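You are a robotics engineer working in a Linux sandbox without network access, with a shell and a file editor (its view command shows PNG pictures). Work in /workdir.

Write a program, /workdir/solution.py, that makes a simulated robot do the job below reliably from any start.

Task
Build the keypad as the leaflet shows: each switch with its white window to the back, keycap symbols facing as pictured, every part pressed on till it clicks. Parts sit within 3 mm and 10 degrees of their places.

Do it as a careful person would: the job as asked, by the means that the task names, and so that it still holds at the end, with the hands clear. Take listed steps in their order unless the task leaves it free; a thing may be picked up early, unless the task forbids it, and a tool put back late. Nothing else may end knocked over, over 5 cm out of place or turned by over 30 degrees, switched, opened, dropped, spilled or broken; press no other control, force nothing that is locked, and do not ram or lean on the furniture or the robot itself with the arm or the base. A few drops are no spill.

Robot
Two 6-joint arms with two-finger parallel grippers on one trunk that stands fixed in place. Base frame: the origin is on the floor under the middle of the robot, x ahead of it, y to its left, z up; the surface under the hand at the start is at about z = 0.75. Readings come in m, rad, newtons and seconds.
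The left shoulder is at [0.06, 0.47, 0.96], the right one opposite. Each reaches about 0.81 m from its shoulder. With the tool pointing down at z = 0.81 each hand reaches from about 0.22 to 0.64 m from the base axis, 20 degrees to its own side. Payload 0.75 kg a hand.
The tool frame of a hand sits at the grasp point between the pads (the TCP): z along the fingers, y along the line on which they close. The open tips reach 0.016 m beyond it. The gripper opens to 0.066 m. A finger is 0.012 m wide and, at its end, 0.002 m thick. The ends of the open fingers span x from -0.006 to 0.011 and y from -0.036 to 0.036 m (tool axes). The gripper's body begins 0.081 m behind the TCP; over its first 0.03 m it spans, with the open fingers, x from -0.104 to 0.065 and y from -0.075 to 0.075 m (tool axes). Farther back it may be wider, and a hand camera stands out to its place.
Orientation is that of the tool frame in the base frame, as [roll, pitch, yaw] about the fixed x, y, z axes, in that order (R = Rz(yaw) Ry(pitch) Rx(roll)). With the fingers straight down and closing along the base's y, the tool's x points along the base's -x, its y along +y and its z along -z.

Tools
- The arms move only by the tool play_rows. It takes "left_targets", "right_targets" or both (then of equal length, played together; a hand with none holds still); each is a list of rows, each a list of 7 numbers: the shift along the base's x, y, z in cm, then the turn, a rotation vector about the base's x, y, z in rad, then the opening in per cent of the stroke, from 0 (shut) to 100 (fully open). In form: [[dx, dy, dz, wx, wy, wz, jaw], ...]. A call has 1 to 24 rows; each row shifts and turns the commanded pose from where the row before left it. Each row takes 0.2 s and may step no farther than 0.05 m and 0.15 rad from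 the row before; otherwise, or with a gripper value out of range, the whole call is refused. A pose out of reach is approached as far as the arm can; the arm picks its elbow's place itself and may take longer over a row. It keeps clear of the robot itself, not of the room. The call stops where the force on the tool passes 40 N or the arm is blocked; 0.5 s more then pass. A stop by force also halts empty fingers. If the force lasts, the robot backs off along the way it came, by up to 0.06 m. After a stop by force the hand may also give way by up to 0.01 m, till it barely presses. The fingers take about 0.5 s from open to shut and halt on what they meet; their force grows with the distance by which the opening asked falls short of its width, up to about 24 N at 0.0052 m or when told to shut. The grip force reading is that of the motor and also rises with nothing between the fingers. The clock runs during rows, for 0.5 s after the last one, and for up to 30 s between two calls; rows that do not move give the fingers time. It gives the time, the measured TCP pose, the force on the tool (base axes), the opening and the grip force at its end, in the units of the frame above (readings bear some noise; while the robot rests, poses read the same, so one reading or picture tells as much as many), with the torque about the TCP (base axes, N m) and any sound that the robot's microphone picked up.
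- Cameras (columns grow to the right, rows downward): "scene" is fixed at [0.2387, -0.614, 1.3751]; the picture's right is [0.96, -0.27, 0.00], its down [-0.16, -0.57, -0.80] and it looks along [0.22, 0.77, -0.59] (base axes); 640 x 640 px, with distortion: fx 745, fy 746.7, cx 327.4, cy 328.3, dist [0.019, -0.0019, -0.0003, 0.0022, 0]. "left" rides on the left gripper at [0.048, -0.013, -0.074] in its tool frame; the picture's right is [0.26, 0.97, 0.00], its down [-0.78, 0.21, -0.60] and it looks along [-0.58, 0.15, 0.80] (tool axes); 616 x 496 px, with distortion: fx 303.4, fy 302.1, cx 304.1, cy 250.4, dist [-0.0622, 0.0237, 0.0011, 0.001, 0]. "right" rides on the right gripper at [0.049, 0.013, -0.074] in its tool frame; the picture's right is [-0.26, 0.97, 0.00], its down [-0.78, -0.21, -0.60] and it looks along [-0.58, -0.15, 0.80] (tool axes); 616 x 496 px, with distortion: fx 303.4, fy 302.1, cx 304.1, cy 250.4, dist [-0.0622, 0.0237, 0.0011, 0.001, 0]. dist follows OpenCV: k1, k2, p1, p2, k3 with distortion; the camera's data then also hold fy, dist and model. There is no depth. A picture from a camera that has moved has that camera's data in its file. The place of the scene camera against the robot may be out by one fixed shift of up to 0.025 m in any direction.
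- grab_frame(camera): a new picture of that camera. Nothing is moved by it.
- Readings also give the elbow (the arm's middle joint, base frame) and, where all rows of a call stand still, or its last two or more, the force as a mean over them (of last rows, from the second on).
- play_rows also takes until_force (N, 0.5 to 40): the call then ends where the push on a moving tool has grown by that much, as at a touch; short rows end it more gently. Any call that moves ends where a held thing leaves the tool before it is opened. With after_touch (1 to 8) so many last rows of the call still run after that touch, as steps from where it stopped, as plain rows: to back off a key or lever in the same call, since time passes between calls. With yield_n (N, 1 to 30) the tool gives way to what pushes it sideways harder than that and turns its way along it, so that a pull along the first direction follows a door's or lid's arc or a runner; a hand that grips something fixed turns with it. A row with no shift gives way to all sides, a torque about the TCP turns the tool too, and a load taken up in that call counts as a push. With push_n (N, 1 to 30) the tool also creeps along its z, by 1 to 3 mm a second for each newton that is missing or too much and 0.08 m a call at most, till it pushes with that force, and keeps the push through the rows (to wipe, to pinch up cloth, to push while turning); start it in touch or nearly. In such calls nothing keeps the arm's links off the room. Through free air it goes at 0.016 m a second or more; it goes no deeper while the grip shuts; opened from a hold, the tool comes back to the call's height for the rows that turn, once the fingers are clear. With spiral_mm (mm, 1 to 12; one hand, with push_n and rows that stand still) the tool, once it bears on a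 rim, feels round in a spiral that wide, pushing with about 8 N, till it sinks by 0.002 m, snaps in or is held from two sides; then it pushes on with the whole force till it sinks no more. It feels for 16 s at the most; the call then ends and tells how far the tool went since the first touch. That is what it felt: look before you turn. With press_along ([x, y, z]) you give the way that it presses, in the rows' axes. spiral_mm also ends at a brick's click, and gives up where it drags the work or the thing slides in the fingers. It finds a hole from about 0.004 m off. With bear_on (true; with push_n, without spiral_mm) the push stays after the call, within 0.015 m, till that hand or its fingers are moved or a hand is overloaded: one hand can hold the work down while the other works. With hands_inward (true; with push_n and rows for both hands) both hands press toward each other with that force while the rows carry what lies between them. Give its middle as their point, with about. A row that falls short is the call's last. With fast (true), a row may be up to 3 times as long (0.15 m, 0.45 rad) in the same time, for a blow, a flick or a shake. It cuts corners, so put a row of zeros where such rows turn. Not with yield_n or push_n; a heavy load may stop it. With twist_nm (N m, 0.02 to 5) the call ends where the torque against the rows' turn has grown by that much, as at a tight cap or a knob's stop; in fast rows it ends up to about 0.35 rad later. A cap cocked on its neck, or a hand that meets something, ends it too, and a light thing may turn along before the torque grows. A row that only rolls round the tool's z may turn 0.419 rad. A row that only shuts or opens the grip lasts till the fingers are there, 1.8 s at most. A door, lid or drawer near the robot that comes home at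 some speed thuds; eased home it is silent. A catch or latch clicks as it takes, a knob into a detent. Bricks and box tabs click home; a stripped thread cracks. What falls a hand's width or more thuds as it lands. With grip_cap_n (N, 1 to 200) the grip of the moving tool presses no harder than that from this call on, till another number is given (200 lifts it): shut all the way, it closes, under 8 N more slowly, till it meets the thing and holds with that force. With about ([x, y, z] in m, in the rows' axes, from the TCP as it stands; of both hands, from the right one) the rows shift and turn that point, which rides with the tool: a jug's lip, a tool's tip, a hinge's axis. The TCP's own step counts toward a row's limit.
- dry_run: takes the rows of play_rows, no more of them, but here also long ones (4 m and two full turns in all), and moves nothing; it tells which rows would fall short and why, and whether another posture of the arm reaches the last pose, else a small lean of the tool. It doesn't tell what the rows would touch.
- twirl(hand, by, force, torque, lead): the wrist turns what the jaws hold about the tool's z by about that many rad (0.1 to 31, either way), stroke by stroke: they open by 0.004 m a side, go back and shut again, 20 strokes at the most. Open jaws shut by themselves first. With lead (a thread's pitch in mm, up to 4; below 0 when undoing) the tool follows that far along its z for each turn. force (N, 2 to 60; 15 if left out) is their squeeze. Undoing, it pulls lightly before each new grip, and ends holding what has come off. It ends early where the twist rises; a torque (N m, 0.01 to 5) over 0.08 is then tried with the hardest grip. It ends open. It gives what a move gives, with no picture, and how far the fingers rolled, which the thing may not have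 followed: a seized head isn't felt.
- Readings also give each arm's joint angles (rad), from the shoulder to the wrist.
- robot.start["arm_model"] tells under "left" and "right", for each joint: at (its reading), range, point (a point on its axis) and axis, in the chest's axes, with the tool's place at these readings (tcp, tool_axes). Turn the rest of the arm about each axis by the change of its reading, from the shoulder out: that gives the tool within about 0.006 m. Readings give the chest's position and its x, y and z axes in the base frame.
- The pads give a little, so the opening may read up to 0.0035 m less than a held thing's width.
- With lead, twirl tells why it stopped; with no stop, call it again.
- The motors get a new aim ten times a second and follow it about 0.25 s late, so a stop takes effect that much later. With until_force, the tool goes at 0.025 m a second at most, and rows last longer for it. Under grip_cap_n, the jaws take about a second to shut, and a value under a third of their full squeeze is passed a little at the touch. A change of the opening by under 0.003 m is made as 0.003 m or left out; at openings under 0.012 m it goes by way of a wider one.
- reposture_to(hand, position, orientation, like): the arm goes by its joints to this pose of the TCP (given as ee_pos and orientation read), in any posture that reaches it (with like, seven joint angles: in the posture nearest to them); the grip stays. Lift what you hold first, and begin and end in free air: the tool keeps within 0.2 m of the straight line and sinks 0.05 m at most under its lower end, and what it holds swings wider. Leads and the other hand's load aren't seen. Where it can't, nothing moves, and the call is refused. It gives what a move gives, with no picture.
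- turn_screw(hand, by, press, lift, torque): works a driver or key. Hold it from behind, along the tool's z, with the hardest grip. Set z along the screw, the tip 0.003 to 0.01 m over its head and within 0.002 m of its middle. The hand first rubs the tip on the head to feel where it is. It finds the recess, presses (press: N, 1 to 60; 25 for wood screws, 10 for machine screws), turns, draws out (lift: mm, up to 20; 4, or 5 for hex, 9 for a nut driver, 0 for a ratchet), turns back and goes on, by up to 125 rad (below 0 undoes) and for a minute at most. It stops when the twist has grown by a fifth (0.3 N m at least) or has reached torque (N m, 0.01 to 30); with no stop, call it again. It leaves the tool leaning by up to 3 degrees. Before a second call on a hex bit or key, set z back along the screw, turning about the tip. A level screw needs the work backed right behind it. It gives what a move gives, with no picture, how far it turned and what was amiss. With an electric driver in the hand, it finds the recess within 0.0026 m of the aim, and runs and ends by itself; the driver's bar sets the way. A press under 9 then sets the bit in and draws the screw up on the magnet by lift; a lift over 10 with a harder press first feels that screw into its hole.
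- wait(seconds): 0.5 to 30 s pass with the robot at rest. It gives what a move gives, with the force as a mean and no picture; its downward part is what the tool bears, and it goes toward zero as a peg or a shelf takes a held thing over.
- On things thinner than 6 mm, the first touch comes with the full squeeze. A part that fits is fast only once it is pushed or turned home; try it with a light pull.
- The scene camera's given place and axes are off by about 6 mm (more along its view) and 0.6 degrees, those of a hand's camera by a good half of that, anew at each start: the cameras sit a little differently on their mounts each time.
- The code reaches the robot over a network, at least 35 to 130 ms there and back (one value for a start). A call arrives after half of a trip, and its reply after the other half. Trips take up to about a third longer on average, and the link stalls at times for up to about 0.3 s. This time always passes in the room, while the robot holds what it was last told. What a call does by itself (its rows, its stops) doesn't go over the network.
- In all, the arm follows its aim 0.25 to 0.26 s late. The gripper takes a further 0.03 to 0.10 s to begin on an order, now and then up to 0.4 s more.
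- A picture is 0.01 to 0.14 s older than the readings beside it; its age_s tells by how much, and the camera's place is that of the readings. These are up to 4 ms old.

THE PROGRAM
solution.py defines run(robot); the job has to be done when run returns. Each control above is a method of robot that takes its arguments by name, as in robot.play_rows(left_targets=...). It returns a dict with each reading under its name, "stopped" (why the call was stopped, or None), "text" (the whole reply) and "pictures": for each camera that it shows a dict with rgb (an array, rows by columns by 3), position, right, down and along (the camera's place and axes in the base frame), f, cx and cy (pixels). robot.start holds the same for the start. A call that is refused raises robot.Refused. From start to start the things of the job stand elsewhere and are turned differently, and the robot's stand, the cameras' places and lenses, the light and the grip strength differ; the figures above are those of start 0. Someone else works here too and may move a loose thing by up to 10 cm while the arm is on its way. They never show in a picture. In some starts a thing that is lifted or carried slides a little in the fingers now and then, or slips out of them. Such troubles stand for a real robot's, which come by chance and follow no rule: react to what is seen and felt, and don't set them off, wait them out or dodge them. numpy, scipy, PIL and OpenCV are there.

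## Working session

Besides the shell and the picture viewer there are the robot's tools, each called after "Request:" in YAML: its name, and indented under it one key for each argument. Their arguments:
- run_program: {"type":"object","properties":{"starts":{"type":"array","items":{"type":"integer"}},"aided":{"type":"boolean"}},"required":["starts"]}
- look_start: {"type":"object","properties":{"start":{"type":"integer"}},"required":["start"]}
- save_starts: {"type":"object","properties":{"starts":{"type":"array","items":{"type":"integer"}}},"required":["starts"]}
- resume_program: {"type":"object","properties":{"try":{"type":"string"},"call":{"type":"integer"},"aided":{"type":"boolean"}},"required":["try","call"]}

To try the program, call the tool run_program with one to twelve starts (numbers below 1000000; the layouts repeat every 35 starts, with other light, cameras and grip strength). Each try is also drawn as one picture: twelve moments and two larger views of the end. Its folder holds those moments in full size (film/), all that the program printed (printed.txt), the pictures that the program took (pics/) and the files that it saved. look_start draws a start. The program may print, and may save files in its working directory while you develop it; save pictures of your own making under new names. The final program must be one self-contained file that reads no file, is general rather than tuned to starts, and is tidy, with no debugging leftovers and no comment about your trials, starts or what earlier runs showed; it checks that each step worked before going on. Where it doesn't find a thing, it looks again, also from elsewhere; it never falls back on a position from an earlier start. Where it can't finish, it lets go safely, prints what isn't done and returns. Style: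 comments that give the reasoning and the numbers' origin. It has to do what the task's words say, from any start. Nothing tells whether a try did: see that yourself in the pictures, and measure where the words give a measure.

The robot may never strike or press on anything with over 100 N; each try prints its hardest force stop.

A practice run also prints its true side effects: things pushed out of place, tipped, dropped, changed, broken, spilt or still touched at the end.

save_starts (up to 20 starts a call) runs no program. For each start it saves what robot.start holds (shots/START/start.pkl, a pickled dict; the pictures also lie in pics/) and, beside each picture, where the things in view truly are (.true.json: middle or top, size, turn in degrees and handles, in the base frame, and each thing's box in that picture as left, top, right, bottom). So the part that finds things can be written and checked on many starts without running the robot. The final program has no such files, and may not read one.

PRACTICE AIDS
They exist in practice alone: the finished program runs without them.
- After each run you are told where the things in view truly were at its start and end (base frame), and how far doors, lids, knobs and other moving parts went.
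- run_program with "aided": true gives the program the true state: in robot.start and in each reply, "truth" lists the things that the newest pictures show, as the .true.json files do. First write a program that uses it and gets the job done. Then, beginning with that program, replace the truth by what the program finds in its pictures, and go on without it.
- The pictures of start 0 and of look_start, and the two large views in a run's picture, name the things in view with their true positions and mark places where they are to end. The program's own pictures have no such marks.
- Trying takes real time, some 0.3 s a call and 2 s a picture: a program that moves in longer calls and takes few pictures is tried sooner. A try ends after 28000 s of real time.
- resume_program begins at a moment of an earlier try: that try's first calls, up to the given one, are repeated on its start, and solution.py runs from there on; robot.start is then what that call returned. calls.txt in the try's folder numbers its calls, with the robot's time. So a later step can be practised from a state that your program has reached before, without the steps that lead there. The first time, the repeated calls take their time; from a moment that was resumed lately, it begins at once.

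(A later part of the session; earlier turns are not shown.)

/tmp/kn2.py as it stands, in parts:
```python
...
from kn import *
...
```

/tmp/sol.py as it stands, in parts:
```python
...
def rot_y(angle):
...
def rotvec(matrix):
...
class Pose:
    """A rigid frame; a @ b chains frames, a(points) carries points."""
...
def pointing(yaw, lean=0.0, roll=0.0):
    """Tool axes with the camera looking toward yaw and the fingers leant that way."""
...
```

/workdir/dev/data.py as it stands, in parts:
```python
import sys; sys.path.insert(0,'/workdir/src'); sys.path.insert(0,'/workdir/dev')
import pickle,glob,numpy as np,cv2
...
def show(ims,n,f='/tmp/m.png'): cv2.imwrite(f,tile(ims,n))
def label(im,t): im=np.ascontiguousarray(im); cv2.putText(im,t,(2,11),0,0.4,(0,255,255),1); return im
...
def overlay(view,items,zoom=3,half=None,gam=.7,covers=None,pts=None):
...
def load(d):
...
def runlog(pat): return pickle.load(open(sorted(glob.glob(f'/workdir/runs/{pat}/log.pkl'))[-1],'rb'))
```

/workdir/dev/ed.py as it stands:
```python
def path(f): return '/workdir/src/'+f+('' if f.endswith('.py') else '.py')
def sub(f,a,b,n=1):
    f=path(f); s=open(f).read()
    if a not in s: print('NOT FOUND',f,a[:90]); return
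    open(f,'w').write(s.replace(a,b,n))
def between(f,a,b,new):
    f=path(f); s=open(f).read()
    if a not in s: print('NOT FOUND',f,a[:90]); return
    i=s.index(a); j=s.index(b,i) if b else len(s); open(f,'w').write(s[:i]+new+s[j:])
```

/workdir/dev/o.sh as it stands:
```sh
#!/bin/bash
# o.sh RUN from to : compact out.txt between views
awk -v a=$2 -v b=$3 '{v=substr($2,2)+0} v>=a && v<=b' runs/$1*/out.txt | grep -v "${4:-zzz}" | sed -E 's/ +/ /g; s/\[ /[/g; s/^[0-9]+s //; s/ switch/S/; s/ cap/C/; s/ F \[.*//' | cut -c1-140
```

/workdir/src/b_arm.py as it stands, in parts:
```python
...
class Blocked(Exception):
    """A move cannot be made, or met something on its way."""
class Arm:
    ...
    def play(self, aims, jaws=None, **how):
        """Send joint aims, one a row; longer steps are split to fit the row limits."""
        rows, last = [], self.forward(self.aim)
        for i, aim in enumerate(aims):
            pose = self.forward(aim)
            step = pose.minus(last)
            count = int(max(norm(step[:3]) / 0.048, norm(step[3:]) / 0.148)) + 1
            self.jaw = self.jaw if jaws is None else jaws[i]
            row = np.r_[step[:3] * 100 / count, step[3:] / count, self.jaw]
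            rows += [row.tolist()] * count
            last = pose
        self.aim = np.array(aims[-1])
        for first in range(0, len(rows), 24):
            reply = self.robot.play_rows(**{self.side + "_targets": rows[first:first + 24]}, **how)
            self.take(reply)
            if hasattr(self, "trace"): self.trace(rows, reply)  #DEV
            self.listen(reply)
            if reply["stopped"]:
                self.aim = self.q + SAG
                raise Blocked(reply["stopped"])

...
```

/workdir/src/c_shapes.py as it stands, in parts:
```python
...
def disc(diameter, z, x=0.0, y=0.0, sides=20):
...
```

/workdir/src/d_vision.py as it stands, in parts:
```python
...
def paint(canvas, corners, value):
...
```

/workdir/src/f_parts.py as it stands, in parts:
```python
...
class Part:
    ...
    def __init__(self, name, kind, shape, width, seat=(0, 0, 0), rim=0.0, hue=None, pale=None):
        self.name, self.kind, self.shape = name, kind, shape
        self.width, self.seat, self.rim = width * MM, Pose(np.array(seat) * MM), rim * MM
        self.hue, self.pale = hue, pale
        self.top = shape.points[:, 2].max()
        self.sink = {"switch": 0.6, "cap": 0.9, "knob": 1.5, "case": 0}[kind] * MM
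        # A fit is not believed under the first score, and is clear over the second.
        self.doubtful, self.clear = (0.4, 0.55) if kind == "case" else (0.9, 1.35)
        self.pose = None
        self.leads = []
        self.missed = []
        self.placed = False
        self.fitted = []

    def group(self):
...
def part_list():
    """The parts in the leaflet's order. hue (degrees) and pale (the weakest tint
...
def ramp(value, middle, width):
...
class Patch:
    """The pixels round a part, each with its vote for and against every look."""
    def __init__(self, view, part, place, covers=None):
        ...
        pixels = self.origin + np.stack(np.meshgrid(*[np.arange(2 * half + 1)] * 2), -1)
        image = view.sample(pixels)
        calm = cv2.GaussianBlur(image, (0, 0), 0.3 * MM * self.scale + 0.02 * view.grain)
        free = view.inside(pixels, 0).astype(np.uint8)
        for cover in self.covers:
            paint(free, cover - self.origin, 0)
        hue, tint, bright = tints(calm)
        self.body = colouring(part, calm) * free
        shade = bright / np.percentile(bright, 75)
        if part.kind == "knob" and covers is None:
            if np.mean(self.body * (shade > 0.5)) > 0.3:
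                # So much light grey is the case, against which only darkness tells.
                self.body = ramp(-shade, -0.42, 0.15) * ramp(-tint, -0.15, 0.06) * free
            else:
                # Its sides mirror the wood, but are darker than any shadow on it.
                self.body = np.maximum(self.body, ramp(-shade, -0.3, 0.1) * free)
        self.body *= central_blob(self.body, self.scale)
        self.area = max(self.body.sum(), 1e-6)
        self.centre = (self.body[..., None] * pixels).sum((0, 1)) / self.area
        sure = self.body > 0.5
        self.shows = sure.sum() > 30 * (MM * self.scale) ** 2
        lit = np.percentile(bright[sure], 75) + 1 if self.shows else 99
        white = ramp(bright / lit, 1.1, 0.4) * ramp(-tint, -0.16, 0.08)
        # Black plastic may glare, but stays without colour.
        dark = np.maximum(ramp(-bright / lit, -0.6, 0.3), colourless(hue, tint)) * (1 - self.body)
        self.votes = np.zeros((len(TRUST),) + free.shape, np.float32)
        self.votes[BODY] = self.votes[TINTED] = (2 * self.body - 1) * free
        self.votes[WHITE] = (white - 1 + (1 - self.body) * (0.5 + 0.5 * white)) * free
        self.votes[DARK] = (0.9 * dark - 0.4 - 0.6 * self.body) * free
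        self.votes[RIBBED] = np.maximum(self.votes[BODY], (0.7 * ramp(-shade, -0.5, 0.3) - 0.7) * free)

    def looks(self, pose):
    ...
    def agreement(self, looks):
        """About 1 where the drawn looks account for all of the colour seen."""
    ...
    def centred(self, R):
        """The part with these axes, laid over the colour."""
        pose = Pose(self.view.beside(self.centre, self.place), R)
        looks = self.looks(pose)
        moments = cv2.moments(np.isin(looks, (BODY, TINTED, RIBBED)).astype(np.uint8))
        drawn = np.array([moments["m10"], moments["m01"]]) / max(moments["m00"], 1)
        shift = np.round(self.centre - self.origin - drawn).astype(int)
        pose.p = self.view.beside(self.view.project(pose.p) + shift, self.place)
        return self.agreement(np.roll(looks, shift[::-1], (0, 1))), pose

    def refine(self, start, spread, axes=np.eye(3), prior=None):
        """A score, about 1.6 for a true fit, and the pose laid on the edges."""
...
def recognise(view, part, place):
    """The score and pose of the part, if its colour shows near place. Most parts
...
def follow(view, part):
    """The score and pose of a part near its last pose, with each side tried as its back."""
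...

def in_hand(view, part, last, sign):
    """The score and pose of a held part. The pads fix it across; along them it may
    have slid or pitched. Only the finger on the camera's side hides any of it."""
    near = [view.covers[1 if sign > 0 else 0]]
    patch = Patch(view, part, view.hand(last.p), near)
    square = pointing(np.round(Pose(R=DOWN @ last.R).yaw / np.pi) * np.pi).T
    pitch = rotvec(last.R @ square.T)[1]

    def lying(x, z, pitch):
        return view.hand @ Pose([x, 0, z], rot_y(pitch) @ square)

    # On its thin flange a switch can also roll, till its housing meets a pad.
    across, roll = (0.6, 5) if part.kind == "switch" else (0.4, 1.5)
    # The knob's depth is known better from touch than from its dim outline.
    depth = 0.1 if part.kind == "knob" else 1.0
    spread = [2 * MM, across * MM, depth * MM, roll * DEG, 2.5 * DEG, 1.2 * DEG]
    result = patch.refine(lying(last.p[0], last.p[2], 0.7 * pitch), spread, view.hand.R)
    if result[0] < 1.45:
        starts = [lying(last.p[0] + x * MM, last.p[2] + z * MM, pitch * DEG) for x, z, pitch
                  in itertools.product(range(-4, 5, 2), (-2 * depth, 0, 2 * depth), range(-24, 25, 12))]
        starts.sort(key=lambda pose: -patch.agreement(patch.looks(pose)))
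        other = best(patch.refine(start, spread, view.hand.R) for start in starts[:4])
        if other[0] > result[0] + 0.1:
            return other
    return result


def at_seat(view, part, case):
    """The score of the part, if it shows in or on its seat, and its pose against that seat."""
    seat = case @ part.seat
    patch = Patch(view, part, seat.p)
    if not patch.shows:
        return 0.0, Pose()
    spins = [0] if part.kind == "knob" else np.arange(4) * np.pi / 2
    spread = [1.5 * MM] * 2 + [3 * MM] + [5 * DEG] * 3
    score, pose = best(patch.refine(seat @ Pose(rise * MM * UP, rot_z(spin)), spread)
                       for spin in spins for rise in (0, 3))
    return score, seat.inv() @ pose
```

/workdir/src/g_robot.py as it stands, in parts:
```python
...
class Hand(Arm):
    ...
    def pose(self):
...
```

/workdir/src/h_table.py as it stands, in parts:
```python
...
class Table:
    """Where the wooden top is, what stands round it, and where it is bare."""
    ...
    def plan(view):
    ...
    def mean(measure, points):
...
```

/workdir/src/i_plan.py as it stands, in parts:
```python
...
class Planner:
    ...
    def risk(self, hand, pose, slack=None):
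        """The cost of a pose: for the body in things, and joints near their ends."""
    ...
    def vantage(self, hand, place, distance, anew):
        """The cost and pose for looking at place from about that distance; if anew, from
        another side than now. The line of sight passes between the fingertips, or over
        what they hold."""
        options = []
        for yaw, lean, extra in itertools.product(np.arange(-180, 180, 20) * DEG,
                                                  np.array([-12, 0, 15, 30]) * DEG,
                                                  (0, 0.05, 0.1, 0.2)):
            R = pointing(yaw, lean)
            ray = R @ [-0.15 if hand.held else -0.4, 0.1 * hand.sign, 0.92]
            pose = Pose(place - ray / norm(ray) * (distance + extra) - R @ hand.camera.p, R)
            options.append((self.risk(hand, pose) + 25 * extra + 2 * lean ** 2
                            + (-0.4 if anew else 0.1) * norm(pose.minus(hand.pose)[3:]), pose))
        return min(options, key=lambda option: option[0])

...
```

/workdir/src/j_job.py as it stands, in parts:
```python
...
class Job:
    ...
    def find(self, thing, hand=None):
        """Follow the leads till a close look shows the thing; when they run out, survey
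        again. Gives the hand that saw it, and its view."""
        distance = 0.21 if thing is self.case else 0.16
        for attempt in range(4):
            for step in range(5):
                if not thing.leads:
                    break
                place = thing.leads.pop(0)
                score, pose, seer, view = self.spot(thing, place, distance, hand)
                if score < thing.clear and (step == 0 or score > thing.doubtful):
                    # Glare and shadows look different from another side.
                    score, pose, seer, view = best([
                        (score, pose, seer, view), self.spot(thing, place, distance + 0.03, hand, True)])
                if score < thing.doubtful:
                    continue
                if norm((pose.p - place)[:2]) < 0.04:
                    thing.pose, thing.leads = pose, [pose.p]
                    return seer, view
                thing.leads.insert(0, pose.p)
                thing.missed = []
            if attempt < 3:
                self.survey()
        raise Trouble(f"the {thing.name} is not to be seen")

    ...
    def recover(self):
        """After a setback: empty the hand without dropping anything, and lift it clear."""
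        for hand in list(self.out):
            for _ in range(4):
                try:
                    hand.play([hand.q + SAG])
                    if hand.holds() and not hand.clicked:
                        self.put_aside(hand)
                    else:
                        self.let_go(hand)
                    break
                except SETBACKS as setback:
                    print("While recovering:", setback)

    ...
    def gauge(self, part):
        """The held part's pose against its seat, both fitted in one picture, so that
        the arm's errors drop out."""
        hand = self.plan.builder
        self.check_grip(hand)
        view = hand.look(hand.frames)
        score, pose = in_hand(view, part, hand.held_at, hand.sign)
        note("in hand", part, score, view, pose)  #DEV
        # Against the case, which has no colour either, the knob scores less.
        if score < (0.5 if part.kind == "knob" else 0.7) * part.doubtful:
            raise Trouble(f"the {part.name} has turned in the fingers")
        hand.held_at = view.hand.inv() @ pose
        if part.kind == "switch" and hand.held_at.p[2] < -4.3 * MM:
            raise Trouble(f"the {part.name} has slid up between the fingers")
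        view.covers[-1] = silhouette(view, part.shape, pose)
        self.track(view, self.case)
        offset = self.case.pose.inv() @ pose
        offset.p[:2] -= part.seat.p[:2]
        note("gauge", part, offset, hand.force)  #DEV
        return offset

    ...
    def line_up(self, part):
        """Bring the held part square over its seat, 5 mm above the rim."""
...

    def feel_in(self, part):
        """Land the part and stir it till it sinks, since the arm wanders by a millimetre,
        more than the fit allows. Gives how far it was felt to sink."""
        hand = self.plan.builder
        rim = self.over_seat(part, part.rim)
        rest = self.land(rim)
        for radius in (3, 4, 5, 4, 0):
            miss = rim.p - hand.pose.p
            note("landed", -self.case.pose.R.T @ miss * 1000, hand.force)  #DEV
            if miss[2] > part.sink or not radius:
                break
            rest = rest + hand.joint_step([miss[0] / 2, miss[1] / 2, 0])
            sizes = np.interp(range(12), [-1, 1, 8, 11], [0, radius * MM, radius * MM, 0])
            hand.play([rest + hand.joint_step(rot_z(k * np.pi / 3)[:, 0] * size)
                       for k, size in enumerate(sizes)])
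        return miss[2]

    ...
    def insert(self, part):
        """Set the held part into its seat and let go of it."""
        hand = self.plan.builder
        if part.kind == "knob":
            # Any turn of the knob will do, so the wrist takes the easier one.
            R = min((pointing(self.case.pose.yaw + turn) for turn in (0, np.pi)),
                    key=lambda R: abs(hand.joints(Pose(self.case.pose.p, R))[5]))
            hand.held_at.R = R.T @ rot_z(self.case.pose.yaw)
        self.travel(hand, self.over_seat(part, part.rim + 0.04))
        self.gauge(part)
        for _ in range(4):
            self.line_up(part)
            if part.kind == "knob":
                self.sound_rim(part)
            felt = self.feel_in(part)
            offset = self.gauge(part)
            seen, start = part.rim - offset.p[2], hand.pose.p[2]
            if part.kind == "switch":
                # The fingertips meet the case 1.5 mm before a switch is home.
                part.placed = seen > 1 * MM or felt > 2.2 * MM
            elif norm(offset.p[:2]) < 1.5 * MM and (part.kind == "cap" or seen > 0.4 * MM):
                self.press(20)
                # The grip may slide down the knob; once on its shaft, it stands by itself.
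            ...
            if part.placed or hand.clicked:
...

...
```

View /tmp/m.png

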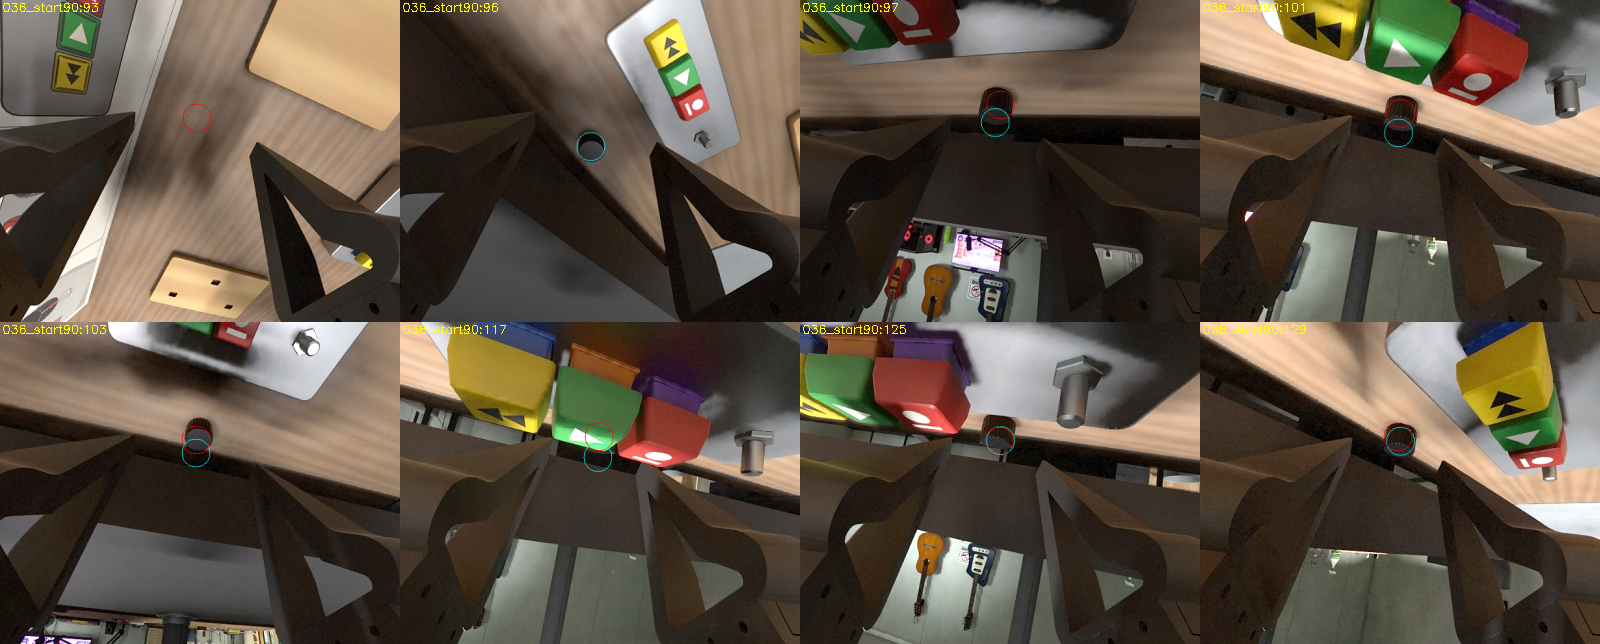

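```bash
cd /workdir && cat > /tmp/k4.py <<'EOF'
import sys; sys.path.insert(0,'/workdir/dev')
from data import *
from j_job import *
L=runlog('036_start90'); K=part_list()[-1]; ims=[]
for i,d in enumerate(L):
    for n in d['notes']:
        if n[1]=='knob' and n[0] in('track','spot') and 96<=i<=130:
            v=load(d); T=np.array(d['truth']['knob']['centre'])
            if n[0]=='track': K.pose=n[4]; s,p=follow(v,K)
            else: s,p=recognise(v,K,T+[-.003,.005,.004])
            print(i,n[0],round(n[2],2),'->',round(s,2),p and ((p.p-T)*1e3,round(p.tilt/DEG)))
            if p: ims.append(label(overlay(v,[(K.shape,p)],zoom=2,half=50),f"v{i} {s:.2f}"))
show(ims[:24],8)
EOF
cat > /tmp/e.py <<'EOF'
import sys; sys.path.insert(0,'/workdir/dev')
from ed import *
between('f_parts','''        if part.kind == "knob" and covers is None:''','''        self.body *= central_blob''','''        if part.kind == "knob" and covers is None:
            if np.mean(self.body * (shade > 0.5)) > 0.3:
                # So much light grey is the case, against which only darkness tells.
                self.body = ramp(-shade, -0.42, 0.15) * ramp(-tint, -0.15, 0.06)
            else:
                # Its sides mirror the wood, but are darker than any shadow on it.
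                self.body = np.maximum(self.body, ramp(-shade, -0.3, 0.1))
            # Beyond the table's edge all is dark, so only what light ground encloses counts.
            ground = np.zeros_like(free)
            paint(ground, cv2.convexHull(cv2.findNonZero((shade > 0.5).astype(np.uint8)))[:, 0], 1)
            free &= ground
            self.body *= free
        self.free = free
''')
sub('f_parts','''        moments = cv2.moments(np.isin(looks, (BODY, TINTED, RIBBED)).astype(np.uint8))''','''        moments = cv2.moments(np.isin(looks, (BODY, TINTED, RIBBED)) * self.free)''')
EOF
python /tmp/e.py; python /tmp/k4.py
```

```text
96 spot 1.63 -> 1.6 (array([0.8, 3.2, 1.6]), 0)
97 track 0.64 -> 1.62 (array([0.3, 7. , 3.6]), 1)
99 spot 1.29 -> 1.3 (array([0.5, 4.3, 1.2]), 0)
100 spot 1.63 -> 1.64 (array([-7. ,  6.4,  3.4]), 0)
101 track 0.59 -> 1.57 (array([-1.8,  7.6,  6. ]), 0)
103 spot 0.56 -> 1.7 (array([-1.3,  5.5,  2.1]), 0)
104 spot 0.89 -> 1.47 (array([-7.1,  6.2,  4. ]), 0)
115 spot 0.54 -> 1.63 (array([-2.1,  4.6,  1.9]), 1)
116 spot 1.43 -> 1.57 (array([-7. ,  6.5,  3.9]), 0)
117 track 0.7 -> -0.58 (array([-12.1,  15.7,   7.4]), 0)
119 spot 0.56 -> 1.67 (array([-1. ,  5.6,  2. ]), 0)
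120 spot 1.36 -> 1.44 (array([-6.9,  6.3,  5.1]), 0)
121 track 0.7 -> 0.81 (array([-6. ,  8. ,  2.5]), 0)
123 spot 0.58 -> 1.66 (array([0.1, 5.9, 2.2]), 0)
124 spot 1.12 -> 1.42 (array([-6.3,  6.1,  5.9]), 0)
125 track 0.68 -> 0.72 (array([1.5, 7.1, 7.3]), 88)
127 spot 0.58 -> 1.64 (array([-0.4,  5.8,  1.8]), 0)
128 spot 1.69 -> 1.69 (array([-7.3,  6.4,  4.1]), 0)
129 track 0.94 -> 1.53 (array([-5.6,  5. ,  7.2]), 0)
130 track 1.02 -> 1.18 (array([-5.1,  4.4,  6.3]), 1)
```

```bash
cd /workdir && cat > /tmp/e.py <<'EOF'
import sys; sys.path.insert(0,'/workdir/dev')
from ed import *
sub('f_parts','shade = bright / np.percentile(bright, 75)','shade = (bright + 0.1) / (np.percentile(bright, 75) + 0.1)')
EOF
python /tmp/e.py; cat dev/reg.py | head -40; python /tmp/kn2.py; nproc
```

```text
"""reg.py PATTERN [filter]: re-run the part fits on logged views; prints the doubtful ones."""
import sys,time; sys.path.insert(0,'/workdir/dev')
from data import *
from j_job import *
from multiprocessing import Pool
flt=sys.argv[2] if len(sys.argv)>2 else ''
def job(f):
    L=pickle.load(open(f,'rb')); out=[]; rng=np.random.default_rng(0)
    if 'png' not in L[0]: return out
    for i,d in enumerate(L):
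        for n in d['notes']:
            if n[1]=='case' or n[0] not in('spot','track') or n[1] not in d['truth']: continue
            t=d['truth'][n[1]]; c=np.array(t['centre']); p={p.name:p for p in part_list()}[n[1]]
            if not eval(flt or 'True',dict(t=t,n=n,T=t['tilt'],name=n[1],what=n[0])): continue
            v=load(d)
            if not v.shows(c) or norm(c-v.pose.p)>.3: continue
            if n[0]=='spot': s,pose=recognise(v,p,np.r_[c[:2]+rng.normal(0,.004,2),TABLE+.012])
            else:
                if norm(n[4].p-c)>.015 or abs(n[4].tilt/DEG-t['tilt'])>20: continue
                p.pose=n[4]; s,pose=follow(v,p)
            e=np.zeros(5) if pose is None else np.r_[(pose.p-c)*1000,wrap(pose.yaw-t['yaw']*DEG)/DEG*(t['tilt']<40 and p.kind!='knob'),pose.tilt/DEG-t['tilt']]
            out.append((f.split('/')[1],i,n[0],n[1],t['tilt'],s,e))
    return out
if __name__=='__main__':
    t0=time.time(); R=sum(Pool(2).map(job,sorted(sum((glob.glob(f'runs/{p}/log.pkl') for p in sys.argv[1].split(',')),[])),1),[])
    bad=[r for r in R if r[5]<1.2 or norm(r[6][:2])>7 or abs(r[6][2])>6.5 or abs(r[6][3])>7 or abs(r[6][4])>10]
    for r in bad[:30]: print(*r[:5],round(r[5],2),r[6])
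    print(len(bad),'of',len(R),'mean score %.3f'%np.mean([r[5] for r in R]),'z sd %.2f'%np.std([r[6][2] for r in R]),'%.0fs'%(time.time()-t0))
033_start38 144 track T 23 90 [0.97, 0.96, 1.0, 1.17]
033_start38 150 spot T 48 90 [0.9, 1.03, 1.21, 1.23]
bad 2 of 45 score up [1.25, 1.34, 1.56] lying [1.12, 1.19, 1.39]
2
```

```bash
cd /workdir && for r in 036_start91 036_start94 036_start105 036_start90; do echo == $r; grep -B7 SETBACK runs/$r/out.txt | grep -v "knob\|spot case\|track case" | sed -E 's/ +/ /g; s/\[ /[/g; s/^[0-9]+s //; s/ switch/S/; s/ cap/C/; s/ F \[.*//' | cut -c1-130 | head -32; done
```

```text
== 036_start91
v37 track orangeS 1.73 [419.7 112.3 759.3] y29 T0 ERR [-1.3 -1.7 0.3] y4 T0
v37 floor -1.02 [-2.2 2.1 8.6]
v37 gripped orangeS 14.5 [-0.5 0.7 -0.5]
v38 in hand orangeS 1.28 [1.2 -0.1 -3.1] [-1. 23.8]
v38 gauge [-0.9 -1.4 49.6] [0.4 24.4 0.1] TRUE [1. -0.7 50. ] y0 T1
v39 in hand orangeS 0.11 [-2.7 0.2 -0.9] [-1.6 -6.2]
v39 SETBACK the orangeS has turned in the fingers
== 036_start94
v67 gauge [2.9 0.7 60.9] [0.3 1.8 -1.1] TRUE [3. 0.8 60. ] y-1 T2
v68 in hand greenC 1.37 [0.5 -0.1 -3.7] [-0.8 2.1]
v68 gauge [0.5 1.7 23.8] [-0.2 0. 0. ] TRUE [1. 0.9 23. ] y0 T3
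v68 landed [-0.1 -0.7 -1.2] [-3.1 -5.4 5.4]
v69 in hand greenC 0.59 [0.6 -0.1 -3.7] [-0.4 2.4]
v69 SETBACK the greenC has turned in the fingers
== 036_start105
v50 SEATED purpleS TRUE [-0.1 0. 1. ] y0 T0
v52 spot yellowC 1.66 [613.7 -123.8 757.1] y50 T1 ERR [-2.3 5.2 2.1] y1 T0
v52 ferry yellowC 3.3 right y170/l-27 -> [300. 40. 750.] y-30/l-27
v53 track yellowC 1.56 [612.1 -121.3 757.7] y50 T0 ERR [-3.9 7.7 2.7] y1 T0
v54 track yellowC 1.6 [613.1 -121.4 758. ] y50 T0 ERR [-2.9 7.6 3. ] y1 T0
v54 gripped yellowC 0.0 [0.1 0.9 -0.3]
v54 SETBACK the yellowC was not gripped
--
v56 ferry yellowC 3.1 right y-18/l35 -> [300. 40. 750.] y90/l35
v57 track yellowC 1.62 [629.4 -122.9 758.6] y74 T2 ERR [-2.6 8.1 3.6] y2 T0
v58 track yellowC 1.63 [629.8 -123.1 758.9] y73 T2 ERR [-2.2 7.9 3.9] y1 T0
v58 gripped yellowC 16.9 [-0.1 1.1 -0.4]
v58 set down yellowC [0.3 2.8 0.4] [-4.7 -7.3 10.6] 1.54
v59 spot yellowC 1.39 [304.6 46. 757. ] y179 T1 ERR [-2.4 4. 2. ] y1 T0
v60 track yellowC 0.92 [311.3 43.4 757.6] y-4 T0 ERR [4.3 1.4 2.6] y178 T0
v60 SETBACK the yellowC lies otherwise than it seemed
== 036_start90
v52 gauge [-2. 1. 10.5] [0.7 -0.3 -0.2] TRUE [-2.1 1.9 11. ] y0 T1
v52 landed [0.1 -0.4 -0.5] [-0.3 -0.7 3.2]
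v52 landed [-0.4 -0.7 -1. ] [0. -0.5 3.6]
v53 in hand purpleS 1.61 [0.2 -0. -2.5] [-0.3 -0.1]
v53 gauge [-1. -0.7 4.9] [-0.6 -0.2 0. ] TRUE [-1. -0. 5.] y0 T2
v53 SETBACK the purpleS does not go in
--
--
```

```bash
cd /workdir && python dev/ov.py 036_start91 4 70 37 38 39 && cp /tmp/m.png /tmp/a.png && python dev/ov.py 036_start94 4 70 67 68 69 && cp /tmp/m.png /tmp/b.png && python dev/ov.py 036_start105 4 70 54 59 60 && cp /tmp/m.png /tmp/c.png && python -c "
import cv2,numpy as np
a=[cv2.imread(f'/tmp/{x}.png') for x in 'abc']; w=max(i.shape[1] for i in a)
cv2.imwrite('/tmp/m.png',cv2.resize(np.vstack([np.pad(i,((0,0),(0,w-i.shape[1]),(0,0))) for i in a]),None,fx=.8,fy=.8,interpolation=cv2.INTER_AREA))"; bash dev/o.sh 036_start90 46 54 "track case" | cut -c1-110
```

```text
v46 in hand purpleS 1.56 [0.3 -0.2 -2.4] [0.9 0.5]
v46 gauge [0.3 0.8 16.2] [1.7 -0.4 0.3] TRUE [0.9 1. 17. ] y1 T1
v46 landed [0.2 -0.9 -0.7] [-1.7 2.4 5.6]
v47 in hand purpleS 1.6 [0.2 -0.1 -2.4] [0.1 0.2]
v47 gauge [-0.5 -0.9 5.1] [-0. 0.5 -0.2] TRUE [-0. -1. 6.] y0 T1
v48 in hand purpleS 1.59 [0.2 -0.1 -2.4] [0.2 0.3]
v48 gauge [-0.6 -0.6 11.1] [0.2 -0.2 -0.4] TRUE [-0. -1. 12.] y0 T1
v48 landed [1.4 -0.1 0.5] [0.3 -0.4 2.1]
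v48 landed [0.2 -0.4 -0.7] [1.2 -2.1 2.2]
v49 in hand purpleS 1.58 [0.2 -0.1 -2.4] [0.1 0. ]
v49 gauge [-0.3 0.1 5. ] [-0.2 0.1 -0.2] TRUE [-0.1 0. 6. ] y0 T1
v50 in hand purpleS 1.58 [0.2 -0.2 -2.4] [0.8 0.1]
v50 gauge [1.5 1.1 13.7] [1.4 -0.8 -0.4] TRUE [1.9 1.1 14. ] y0 T1
v50 landed [-0.2 -1.3 -0.4] [-3.7 4.1 3. ]
v50 landed [-0.4 -0.5 -0.8] [-2.6 2.5 3.7]
v51 in hand purpleS 1.59 [0.3 -0.1 -2.5] [-0.1 -0. ]
v51 gauge [-0.8 -0.5 4.7] [-0.8 0.2 0.2] TRUE [-1. -0. 5.] y1 T1
v52 in hand purpleS 1.58 [0.3 -0.1 -2.5] [0.3 0.1]
v52 gauge [-2. 1. 10.5] [0.7 -0.3 -0.2] TRUE [-2.1 1.9 11. ] y0 T1
v52 landed [0.1 -0.4 -0.5] [-0.3 -0.7 3.2]
v52 landed [-0.4 -0.7 -1. ] [0. -0.5 3.6]
v53 in hand purpleS 1.61 [0.2 -0. -2.5] [-0.3 -0.1]
v53 gauge [-1. -0.7 4.9] [-0.6 -0.2 0. ] TRUE [-1. -0. 5.] y0 T2
v53 SETBACK the purpleS does not go in
v54 set down purpleS [0.5 -0.7 1. ] [-0.5 1.7 11.6] 0.4
```

View /tmp/m.png

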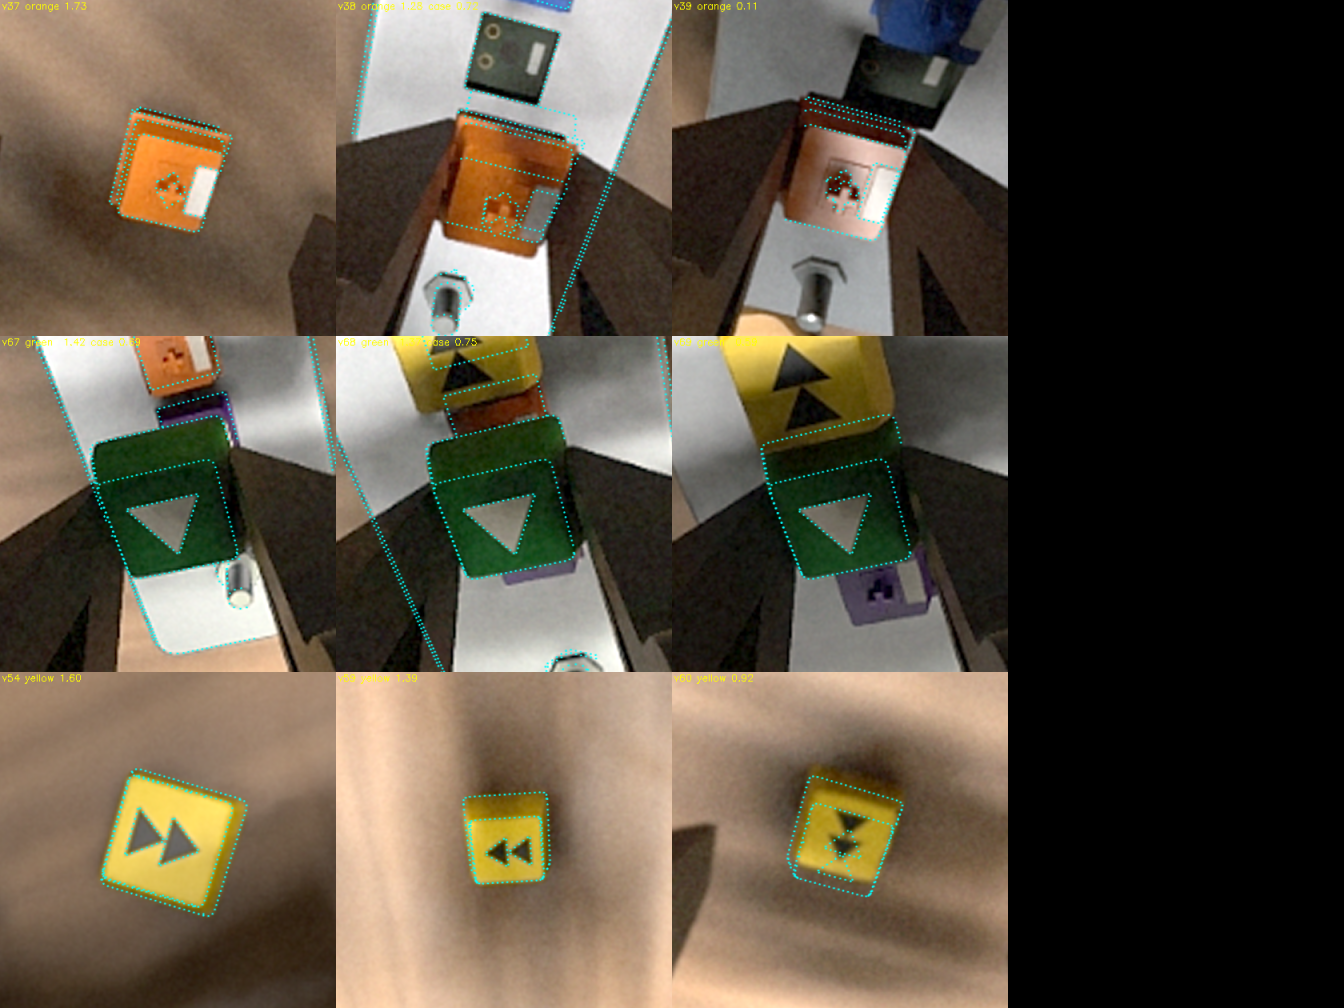

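```bash
cd /workdir && cat > /tmp/ih.py <<'EOF'
import sys; sys.path.insert(0,'/workdir/dev')
from data import *
from j_job import *
import f_parts
from multiprocessing import Pool
def job(f):
    L=pickle.load(open(f,'rb')); out=[]; P={p.name:p for p in part_list()}
    for i,d in enumerate(L):
        for n in d['notes']:
            if n[0]!='in hand' or n[1] not in d['truth']: continue
            v=load(d); p=P[n[1]]; sign=1 if d['side']=='left' else -1
            calls=[]; orig=f_parts.fit
            def spy(*a,**k):
                r=orig(*a,**k); calls.append(r); return r
            f_parts.fit=spy; s,pose=in_hand(v,p,d['held_at'],sign); f_parts.fit=orig
            e=[c[1] for c in calls if c[0] is pose][0]
            t=d['truth'][n[1]]
            out.append((f.split('/')[1],i,n[1],s,e,calls[0][1],pose is calls[0][0],pose.tilt/DEG,calls[0][0].tilt/DEG,t['tilt']))
    return out
if __name__=='__main__':
    R=sum(Pool(2).map(job,sorted(glob.glob('runs/03[2346]*/log.pkl')),1),[])
    pickle.dump(R,open('/tmp/ih.pkl','wb'))
    for kind in('switch','cap','knob'):
        r=[x for x in R if kind in x[2]]; a=np.array([x[3:] for x in r],float); good=abs(a[:,4]-a[:,6])<6
        print(kind,len(r),'good',good.sum(),'score',np.percentile(a[good,0],[0,2,10,50]).round(2).tolist(),'edges',np.percentile(a[good,1],[0,2,10,50]).round(2).tolist())
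        for x,g in zip(r,good):
            if not g or not x[6] or (x[3]<1 and kind!='knob'): print('  ',*x[:3],*np.round(x[3:],2))
EOF
python /tmp/ih.py
```

```text
switch 300 good 285 score [0.75, 1.06, 1.19, 1.38] edges [0.27, 0.34, 0.42, 0.54]
   032_start55 90 orange switch 1.28 0.67 0.3 0.0 9.4 7.35 10.0
   032_start55 91 orange switch -1.17 0.26 0.54 0.0 28.16 3.44 3.0
   032_start59 17 blue switch 1.22 0.47 0.26 0.0 4.81 3.01 4.0
   032_start59 30 orange switch 1.17 0.45 0.41 0.0 12.16 3.94 2.0
   032_start59 40 purple switch 1.07 0.4 0.34 0.0 11.11 3.67 1.0
   032_start71 41 purple switch 1.38 0.35 0.37 0.0 12.67 1.45 1.0
   032_start71 42 purple switch 0.55 0.41 0.41 1.0 4.26 4.26 11.0
   033_start38 47 orange switch 1.15 0.44 0.34 0.0 12.19 3.31 3.0
   033_start43 21 blue switch 1.44 0.63 0.47 0.0 0.86 2.45 2.0
   033_start44 99 purple switch 1.35 0.39 0.29 0.0 13.09 4.24 3.0
   034_start38 19 blue switch 1.32 0.56 0.43 0.0 1.97 1.89 2.0
   034_start43 19 blue switch 1.33 0.57 0.4 0.0 4.17 0.89 2.0
   034_start43 48 purple switch 1.35 0.47 0.47 1.0 3.4 3.4 10.0
   034_start43 59 purple switch 1.45 0.44 0.4 0.0 17.92 1.0 1.0
   034_start43 60 purple switch 0.75 0.44 0.31 0.0 17.32 5.03 17.0
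   034_start53 32 orange switch 1.53 0.71 0.42 0.0 0.67 6.09 2.0
   034_start62 32 orange switch 1.18 0.31 0.47 0.0 11.93 4.49 2.0
   034_start62 33 orange switch 1.51 0.62 0.4 0.0 11.5 3.68 12.0
   034_start62 48 purple switch 1.16 0.24 0.36 0.0 24.35 0.52 0.0
   036_start105 33 orange switch 0.76 0.33 0.37 0.0 21.2 1.63 2.0
   036_start105 34 orange switch 1.26 0.24 0.24 1.0 8.47 8.47 23.0
   036_start105 35 orange switch 1.09 0.27 0.27 1.0 5.76 5.76 15.0
   036_start105 36 orange switch 0.93 0.42 0.42 1.0 0.79 0.79 1.0
   036_start105 37 orange switch 0.9 0.29 0.29 1.0 0.76 0.76 1.0
   036_start91 24 blue switch 1.55 0.65 0.44 0.0 0.73 5.34 1.0
   036_start91 39 orange switch -0.21 0.3 0.32 0.0 2.98 9.81 24.0
cap 157 good 153 score [0.64, 1.06, 1.3, 1.54] edges [0.38, 0.46, 0.52, 0.64]
   032_start71 77 green cap 1.0 0.51 0.37 0.0 2.2 1.76 9.0
   032_start71 78 green cap 1.0 0.5 0.5 1.0 0.81 0.81 8.0
   032_start71 79 green cap 0.81 0.55 0.55 1.0 0.1 0.1 8.0
   034_start38 71 yellow cap 1.19 0.47 0.23 0.0 1.65 1.34 6.0
   034_start38 88 green cap 1.21 0.49 0.42 0.0 8.48 1.01 2.0
   036_start94 69 green cap 0.64 0.42 0.42 1.0 1.29 1.29 2.0
   036_start94 77 green cap 0.69 0.44 0.44 1.0 1.59 1.59 2.0
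knob 106 good 103 score [0.4, 0.48, 0.75, 0.96] edges [0.08, 0.17, 0.28, 0.43]
   032_start70 124 knob 1.11 0.27 0.16 0.0 2.5 1.28 2.0
   032_start70 141 knob 0.98 0.25 0.16 0.0 13.36 0.88 0.0
   032_start70 154 knob 1.04 0.29 0.19 0.0 10.86 0.38 2.0
   033_start38 116 knob 0.39 0.19 0.07 0.0 26.36 1.24 59.0
```

```bash
cd /workdir && cat > /tmp/e.py <<'EOF'
import sys; sys.path.insert(0,'/workdir/dev')
from ed import *
between('f_parts','def in_hand(','def at_seat','''def in_hand(view, part, last, sign):
    """The score and pose of a held part. The pads fix it across; along them it may
    have slid or pitched. Only the finger on the camera's side hides any of it."""
    patch = Patch(view, part, view.hand(last.p), [view.covers[1 if sign > 0 else 0]])
    square = pointing(np.round(Pose(R=DOWN @ last.R).yaw / np.pi) * np.pi).T
    # On its thin flange a switch can also roll, till its housing meets a pad.
    across, roll = (0.6, 5) if part.kind == "switch" else (0.4, 1.5)
    # The knob's depth is known better from touch than from its dim outline.
    depth = 0.1 if part.kind == "knob" else 1.0
    spread = [2 * MM, across * MM, depth * MM, roll * DEG, 2.5 * DEG, 1.2 * DEG]

    def lying(x, z, pitch):
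        return view.hand @ Pose([last.p[0] + x * MM, 0, last.p[2] + z * MM], rot_y(pitch) @ square)

    def merit(score, pose):
        """A part seldom pitches, while a shaded side easily looks as if it had."""
        return score - abs(rotvec(view.hand.R.T @ pose.R @ square.T)[1]) / (40 * DEG)

    near = patch.refine(lying(0, 0, 0.7 * rotvec(last.R @ square.T)[1]), spread, view.hand.R)
    if merit(*near) > 1.4:
        return near
    starts = [lying(x, z * depth, pitch * DEG) for x, z, pitch
              in itertools.product(range(-4, 5, 2), (-2, 0, 2), range(-24, 25, 12))]
    starts.sort(key=lambda pose: -merit(patch.agreement(patch.looks(pose)), pose))
    far = max((patch.refine(start, spread, view.hand.R) for start in starts[:4]),
              key=lambda result: merit(*result))
    return far if far[0] > part.doubtful and merit(*far) > merit(*near) + 0.1 else near


''')
sub('f_parts','''        self.placed = False
''','''        self.placed = False
        self.alarms = 0
''')
sub('j_job','''        # Against the case, which has no colour either, the knob scores less.
        if score < (0.5 if part.kind == "knob" else 0.7) * part.doubtful:
            raise''','''        # Against the case, which has no colour either, the knob scores less. Glare or shade
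        # can take a part's colour away at this place every time, so two alarms are enough.
        if score < (0.4 if part.kind == "knob" else 0.6) * part.doubtful and part.alarms < 2:
            part.alarms += 1
            raise''')
EOF
python /tmp/e.py; python /tmp/ih.py
```

```text
switch 300 good 296 score [-1.52, 1.07, 1.2, 1.38] edges [0.29, 0.35, 0.42, 0.54]
   032_start55 90 orange switch 1.28 0.67 0.3 0.0 9.4 7.35 10.0
   032_start55 91 orange switch -1.52 0.54 0.54 1.0 3.44 3.44 3.0
   032_start59 17 blue switch 1.21 0.42 0.26 0.0 5.25 3.01 4.0
   032_start59 30 orange switch 1.27 0.57 0.41 0.0 1.79 3.94 2.0
   032_start59 40 purple switch 0.95 0.34 0.34 1.0 3.67 3.67 1.0
   032_start59 41 purple switch 1.16 0.36 0.27 0.0 12.72 5.18 11.0
   032_start59 42 purple switch 1.09 0.29 0.27 0.0 8.71 5.41 8.0
   032_start71 41 purple switch 1.67 0.68 0.37 0.0 0.96 1.45 1.0
   032_start71 42 purple switch 0.55 0.41 0.41 1.0 4.26 4.26 11.0
   033_start38 47 orange switch 1.27 0.51 0.34 0.0 1.81 3.31 3.0
   033_start38 48 orange switch 1.4 0.67 0.61 0.0 10.0 6.91 11.0
   033_start38 49 orange switch 1.4 0.55 0.54 0.0 4.85 2.51 5.0
   033_start38 65 purple switch 1.27 0.52 0.4 0.0 3.69 2.86 2.0
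   033_start38 67 purple switch 1.24 0.35 0.34 0.0 2.06 2.1 2.0
   033_start38 68 purple switch 1.29 0.39 0.34 0.0 3.45 1.53 4.0
   033_start43 21 blue switch 1.49 0.7 0.47 0.0 2.18 2.45 2.0
   033_start43 88 purple switch 1.48 0.46 0.44 0.0 2.87 3.85 3.0
   033_start44 99 purple switch 1.38 0.45 0.29 0.0 4.92 4.24 3.0
   034_start43 19 blue switch 1.36 0.6 0.4 0.0 3.33 0.89 2.0
   034_start43 48 purple switch 1.35 0.47 0.47 1.0 3.4 3.4 10.0
   034_start43 60 purple switch 0.64 0.31 0.31 1.0 5.03 5.03 17.0
   034_start44 37 orange switch 1.38 0.65 0.59 0.0 0.8 1.68 0.0
   034_start44 52 purple switch 1.33 0.68 0.41 0.0 7.96 1.09 7.0
   034_start53 32 orange switch 1.53 0.71 0.42 0.0 0.67 6.09 2.0
   034_start62 32 orange switch 1.22 0.41 0.47 0.0 2.67 4.49 2.0
   034_start62 33 orange switch 1.51 0.62 0.4 0.0 11.5 3.68 12.0
   036_start105 25 blue switch 1.32 0.44 0.45 0.0 1.53 0.4 2.0
   036_start105 33 orange switch 0.65 0.37 0.37 1.0 1.63 1.63 2.0
   036_start105 34 orange switch 1.4 0.41 0.24 0.0 23.55 8.47 23.0
   036_start105 35 orange switch 1.24 0.47 0.27 0.0 16.72 5.76 15.0
   036_start105 36 orange switch 0.93 0.42 0.42 1.0 0.79 0.79 1.0
   036_start105 37 orange switch 1.16 0.47 0.29 0.0 2.09 0.76 1.0
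   036_start91 24 blue switch 1.55 0.65 0.44 0.0 0.73 5.34 1.0
   036_start91 38 orange switch 1.41 0.57 0.44 0.0 0.64 1.86 1.0
   036_start91 39 orange switch -0.65 0.32 0.32 1.0 9.81 9.81 24.0
   036_start91 58 purple switch 1.39 0.45 0.4 0.0 8.67 4.01 8.0
   036_start91 59 purple switch 1.44 0.56 0.48 0.0 6.33 4.22 5.0
cap 157 good 154 score [0.64, 1.06, 1.31, 1.54] edges [0.38, 0.44, 0.52, 0.64]
   032_start59 61 green cap 1.38 0.5 0.47 0.0 3.0 1.35 2.0
   032_start71 77 green cap 1.0 0.51 0.37 0.0 2.2 1.76 9.0
   032_start71 78 green cap 1.0 0.5 0.5 1.0 0.81 0.81 8.0
   032_start71 79 green cap 0.81 0.55 0.55 1.0 0.1 0.1 8.0
   034_start38 71 yellow cap 1.21 0.52 0.23 0.0 2.03 1.34 6.0
   036_start94 69 green cap 0.64 0.42 0.42 1.0 1.29 1.29 2.0
   036_start94 77 green cap 0.69 0.44 0.44 1.0 1.59 1.59 2.0
knob 106 good 105 score [0.4, 0.48, 0.75, 0.96] edges [0.08, 0.17, 0.28, 0.43]
   032_start70 124 knob 1.13 0.28 0.16 0.0 2.4 1.28 2.0
   032_start70 141 knob 0.93 0.21 0.16 0.0 1.82 0.88 0.0
   032_start70 154 knob 1.04 0.27 0.19 0.0 1.76 0.38 2.0
   032_start70 165 knob 1.01 0.39 0.35 0.0 1.51 3.08 1.0
   033_start38 116 knob 0.09 0.07 0.07 1.0 1.24 1.24 59.0
```

```bash
cd /workdir && grep -n -B8 -A3 "v191 SETBACK" runs/036_start74/trace.txt | sed -E 's/ +/ /g; s/\[ /[/g' | cut -c1-200; cat > /tmp/e.py <<'EOF'
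import sys; sys.path.insert(0,'/workdir/dev')
from ed import *
sub('j_job','''    def feel_in(self, part):
        """Land the part and stir it till it sinks, since the arm wanders by a millimetre,
        more than the fit allows. Gives how far it was felt to sink."""''','''    def feel_in(self, part, depth):
        """Land the part and stir it till it sinks by depth, since the arm wanders by a
        millimetre, more than the fit allows. Gives how far it was felt to sink."""''')
sub('j_job','if miss[2] > part.sink or not radius:','if miss[2] > depth or not radius:')
sub('j_job','''        for _ in range(4):
            self.line_up(part)
            if part.kind''','''        for attempt in range(4):
            self.line_up(part)
            if part.kind''')
sub('j_job','''            felt = self.feel_in(part)
''','''            # The rim's height is known to half a millimetre, so a first sinking may be none.
            felt = self.feel_in(part, part.sink + attempt * 0.6 * MM)
''')
EOF
python /tmp/e.py
cat > /tmp/t.py <<'EOF'
import sys; sys.path.insert(0,'/workdir/dev')
from data import *
from j_job import *
L=runlog('036_start74'); t=Table([load(d) for d in L[182:192]])
im=np.dstack([t.top*120,t.bare*200,t.height/0.15*255]).clip(0,255).astype('uint8')
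c=((np.array([.553,.418])-t.points[0,0,:2])/CELL).astype(int); cv2.circle(im,(int(c[1]),int(c[0])),4,(255,255,255),-1)
P=[Table.plan(load(d)) for d in L[182:192]]
m=sum(p.image*p.seen[...,None] for p in P)/np.maximum(sum(p.seen*1. for p in P),1)[...,None]
m=np.ascontiguousarray((m[...,::-1]*1.3).clip(0,255).astype('uint8')); cv2.circle(m,(int(c[1]),int(c[0])),4,(255,255,255),-1)
cv2.imwrite('/tmp/m.png',np.hstack([im[::-1,::-1],m[::-1,::-1]]))
EOF
python /tmp/t.py
```

```text
644- # r 11 [17.4 185.6 -31.3] -> [311.7 -318.2 969.7] F [-3.3 -1.9 -0.7] w 66.0 aim-q [10. -13.4 -17.6 -1.8 2.4 2.5] 
645- # r 7 [92.6 10.5 5.5] -> [413.2 -301.2 968. ] F [6. 4.9 0.8] w 66.0 aim-q [-8. -29.1 -4. 0.6 5.1 -8.2] 
646- # r 11 [-10.6 197.8 3.2] -> [400. -105.5 969.8] F [-6.2 -7.7 -2.5] w 66.0 aim-q [-1.2 -14.7 -15.7 -5.4 0. -1.2] 
647- # r 6 [-73.1 32. -0.5] -> [324.2 -76.9 970.6] F [-6.7 -8.9 -3.1] w 66.0 aim-q [2.1 -13.2 -16.7 6.3 7.4 6. ] 
648- # r 6 [-57.1 -27.5 -2.4] -> [266.9 -102. 964.5] F [6.1 9. -0.3] w 66.0 aim-q [3.7 -40.3 5.1 0.5 7.3 -1.5] 
649-952s v191 survey leaflet 0.648 knob:367 case:8,409,382
650- # r 21 [29.6 -400.2 32.6] -> [298.7 -500.9 1007.2] F [7.1 0.2 2. ] w 66.0 aim-q [5.3 -3.9 3.4 -0.7 -13.7 7. ] 
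651- # l 15 [266.1 -93.5 -183.5] -> [553.2 417.9 829.5] F [11.5 -2. 1.9] w 66.0 aim-q [20. 30.5 -53.3 6.8 -3.5 11.8] stopped in row 15 (left hand): the force on the tool passed its limit at 40 N (t 
652:972s v191 SETBACK stopped in row 15 (left hand): the force on the tool passed its limit at 40 N (the readings are from after the stop); the commanded pose is now the measured one
653- # l 1 [0. 0. 0.] -> [552.6 417.8 829.2] F [12.1 -2.5 1.5] w 66.0 aim-q [0.2 -19.8 -9.5 -1.3 1.4 -0.3] 
654- # l 2 [0. 0. 0.] -> [552.5 417.9 829.2] F [11.2 -1. 0.8] w 66.0 aim-q [0.2 -19.7 -8.6 -0. 2.3 0.2] 
655- # l 6 [0.4 0.1 47.9] -> [547. 417.3 865.6] F [1. 0.3 -5.5] w 66.0 aim-q [1.1 -33.2 -25.2 -8. -1.2 8.5] 
```

View /tmp/m.png

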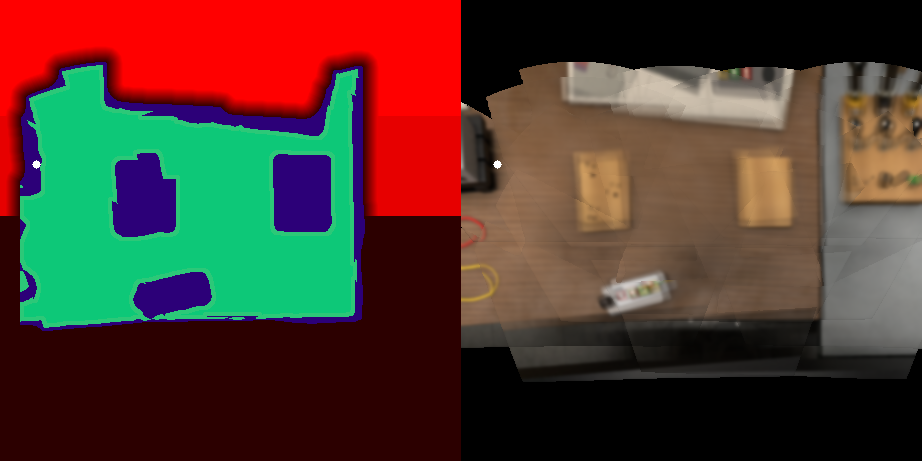

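```bash
cd /workdir && cat > /tmp/e.py <<'EOF'
import sys; sys.path.insert(0,'/workdir/dev')
from ed import *
sub('i_plan','''            options.append((self.risk(hand, pose) + 25 * extra + 2 * lean ** 2
''','''            # The open fingers, with 3 cm to spare, stay clear of what stands round the table.
            beside = self.table.at(self.table.around, pose.p + disc(130, 0, sides=8) * MM).max()
            options.append((self.risk(hand, pose) + max(TABLE + beside - pose.p[2], 0) / 0.005
                            + 25 * extra + 2 * lean ** 2
''')
sub('b_arm','''            reply = self.robot.play_rows(**{self.side + "_targets": rows[first:first + 24]}, **how)
''','''            try:
                reply = self.robot.play_rows(**{self.side + "_targets": rows[first:first + 24]})
            except self.robot.Refused as refusal:
                self.aim = self.aim if first else before
                raise Blocked(refusal)
''')
EOF
grep -n "\*\*how" src/*.py; grep -n "stride=\|jaws" src/j_job.py | wc -l; grep -n "Refused" -r dev/*.py | head
```

```text
src/b_arm.py:68:    def play(self, aims, jaws=None, **how):
src/b_arm.py:81:            reply = self.robot.play_rows(**{self.side + "_targets": rows[first:first + 24]}, **how)
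src/b_arm.py:111:    def move(self, *poses, stride=0.03, jaw=None, free=True, **how):
src/b_arm.py:127:        self.play(aims + aims[-1:] * (stride > 0.02), **how)
src/g_robot.py:56:    def go(self, *poses, **how):
src/g_robot.py:57:        self.move(*[self.as_read(pose) for pose in poses], **how)
src/g_robot.py:70:    def nudge(self, pose, **how):
src/g_robot.py:72:        self.move(self.forward(self.q + self.joint_step(miss[:3], miss[5])), **how)
16
```

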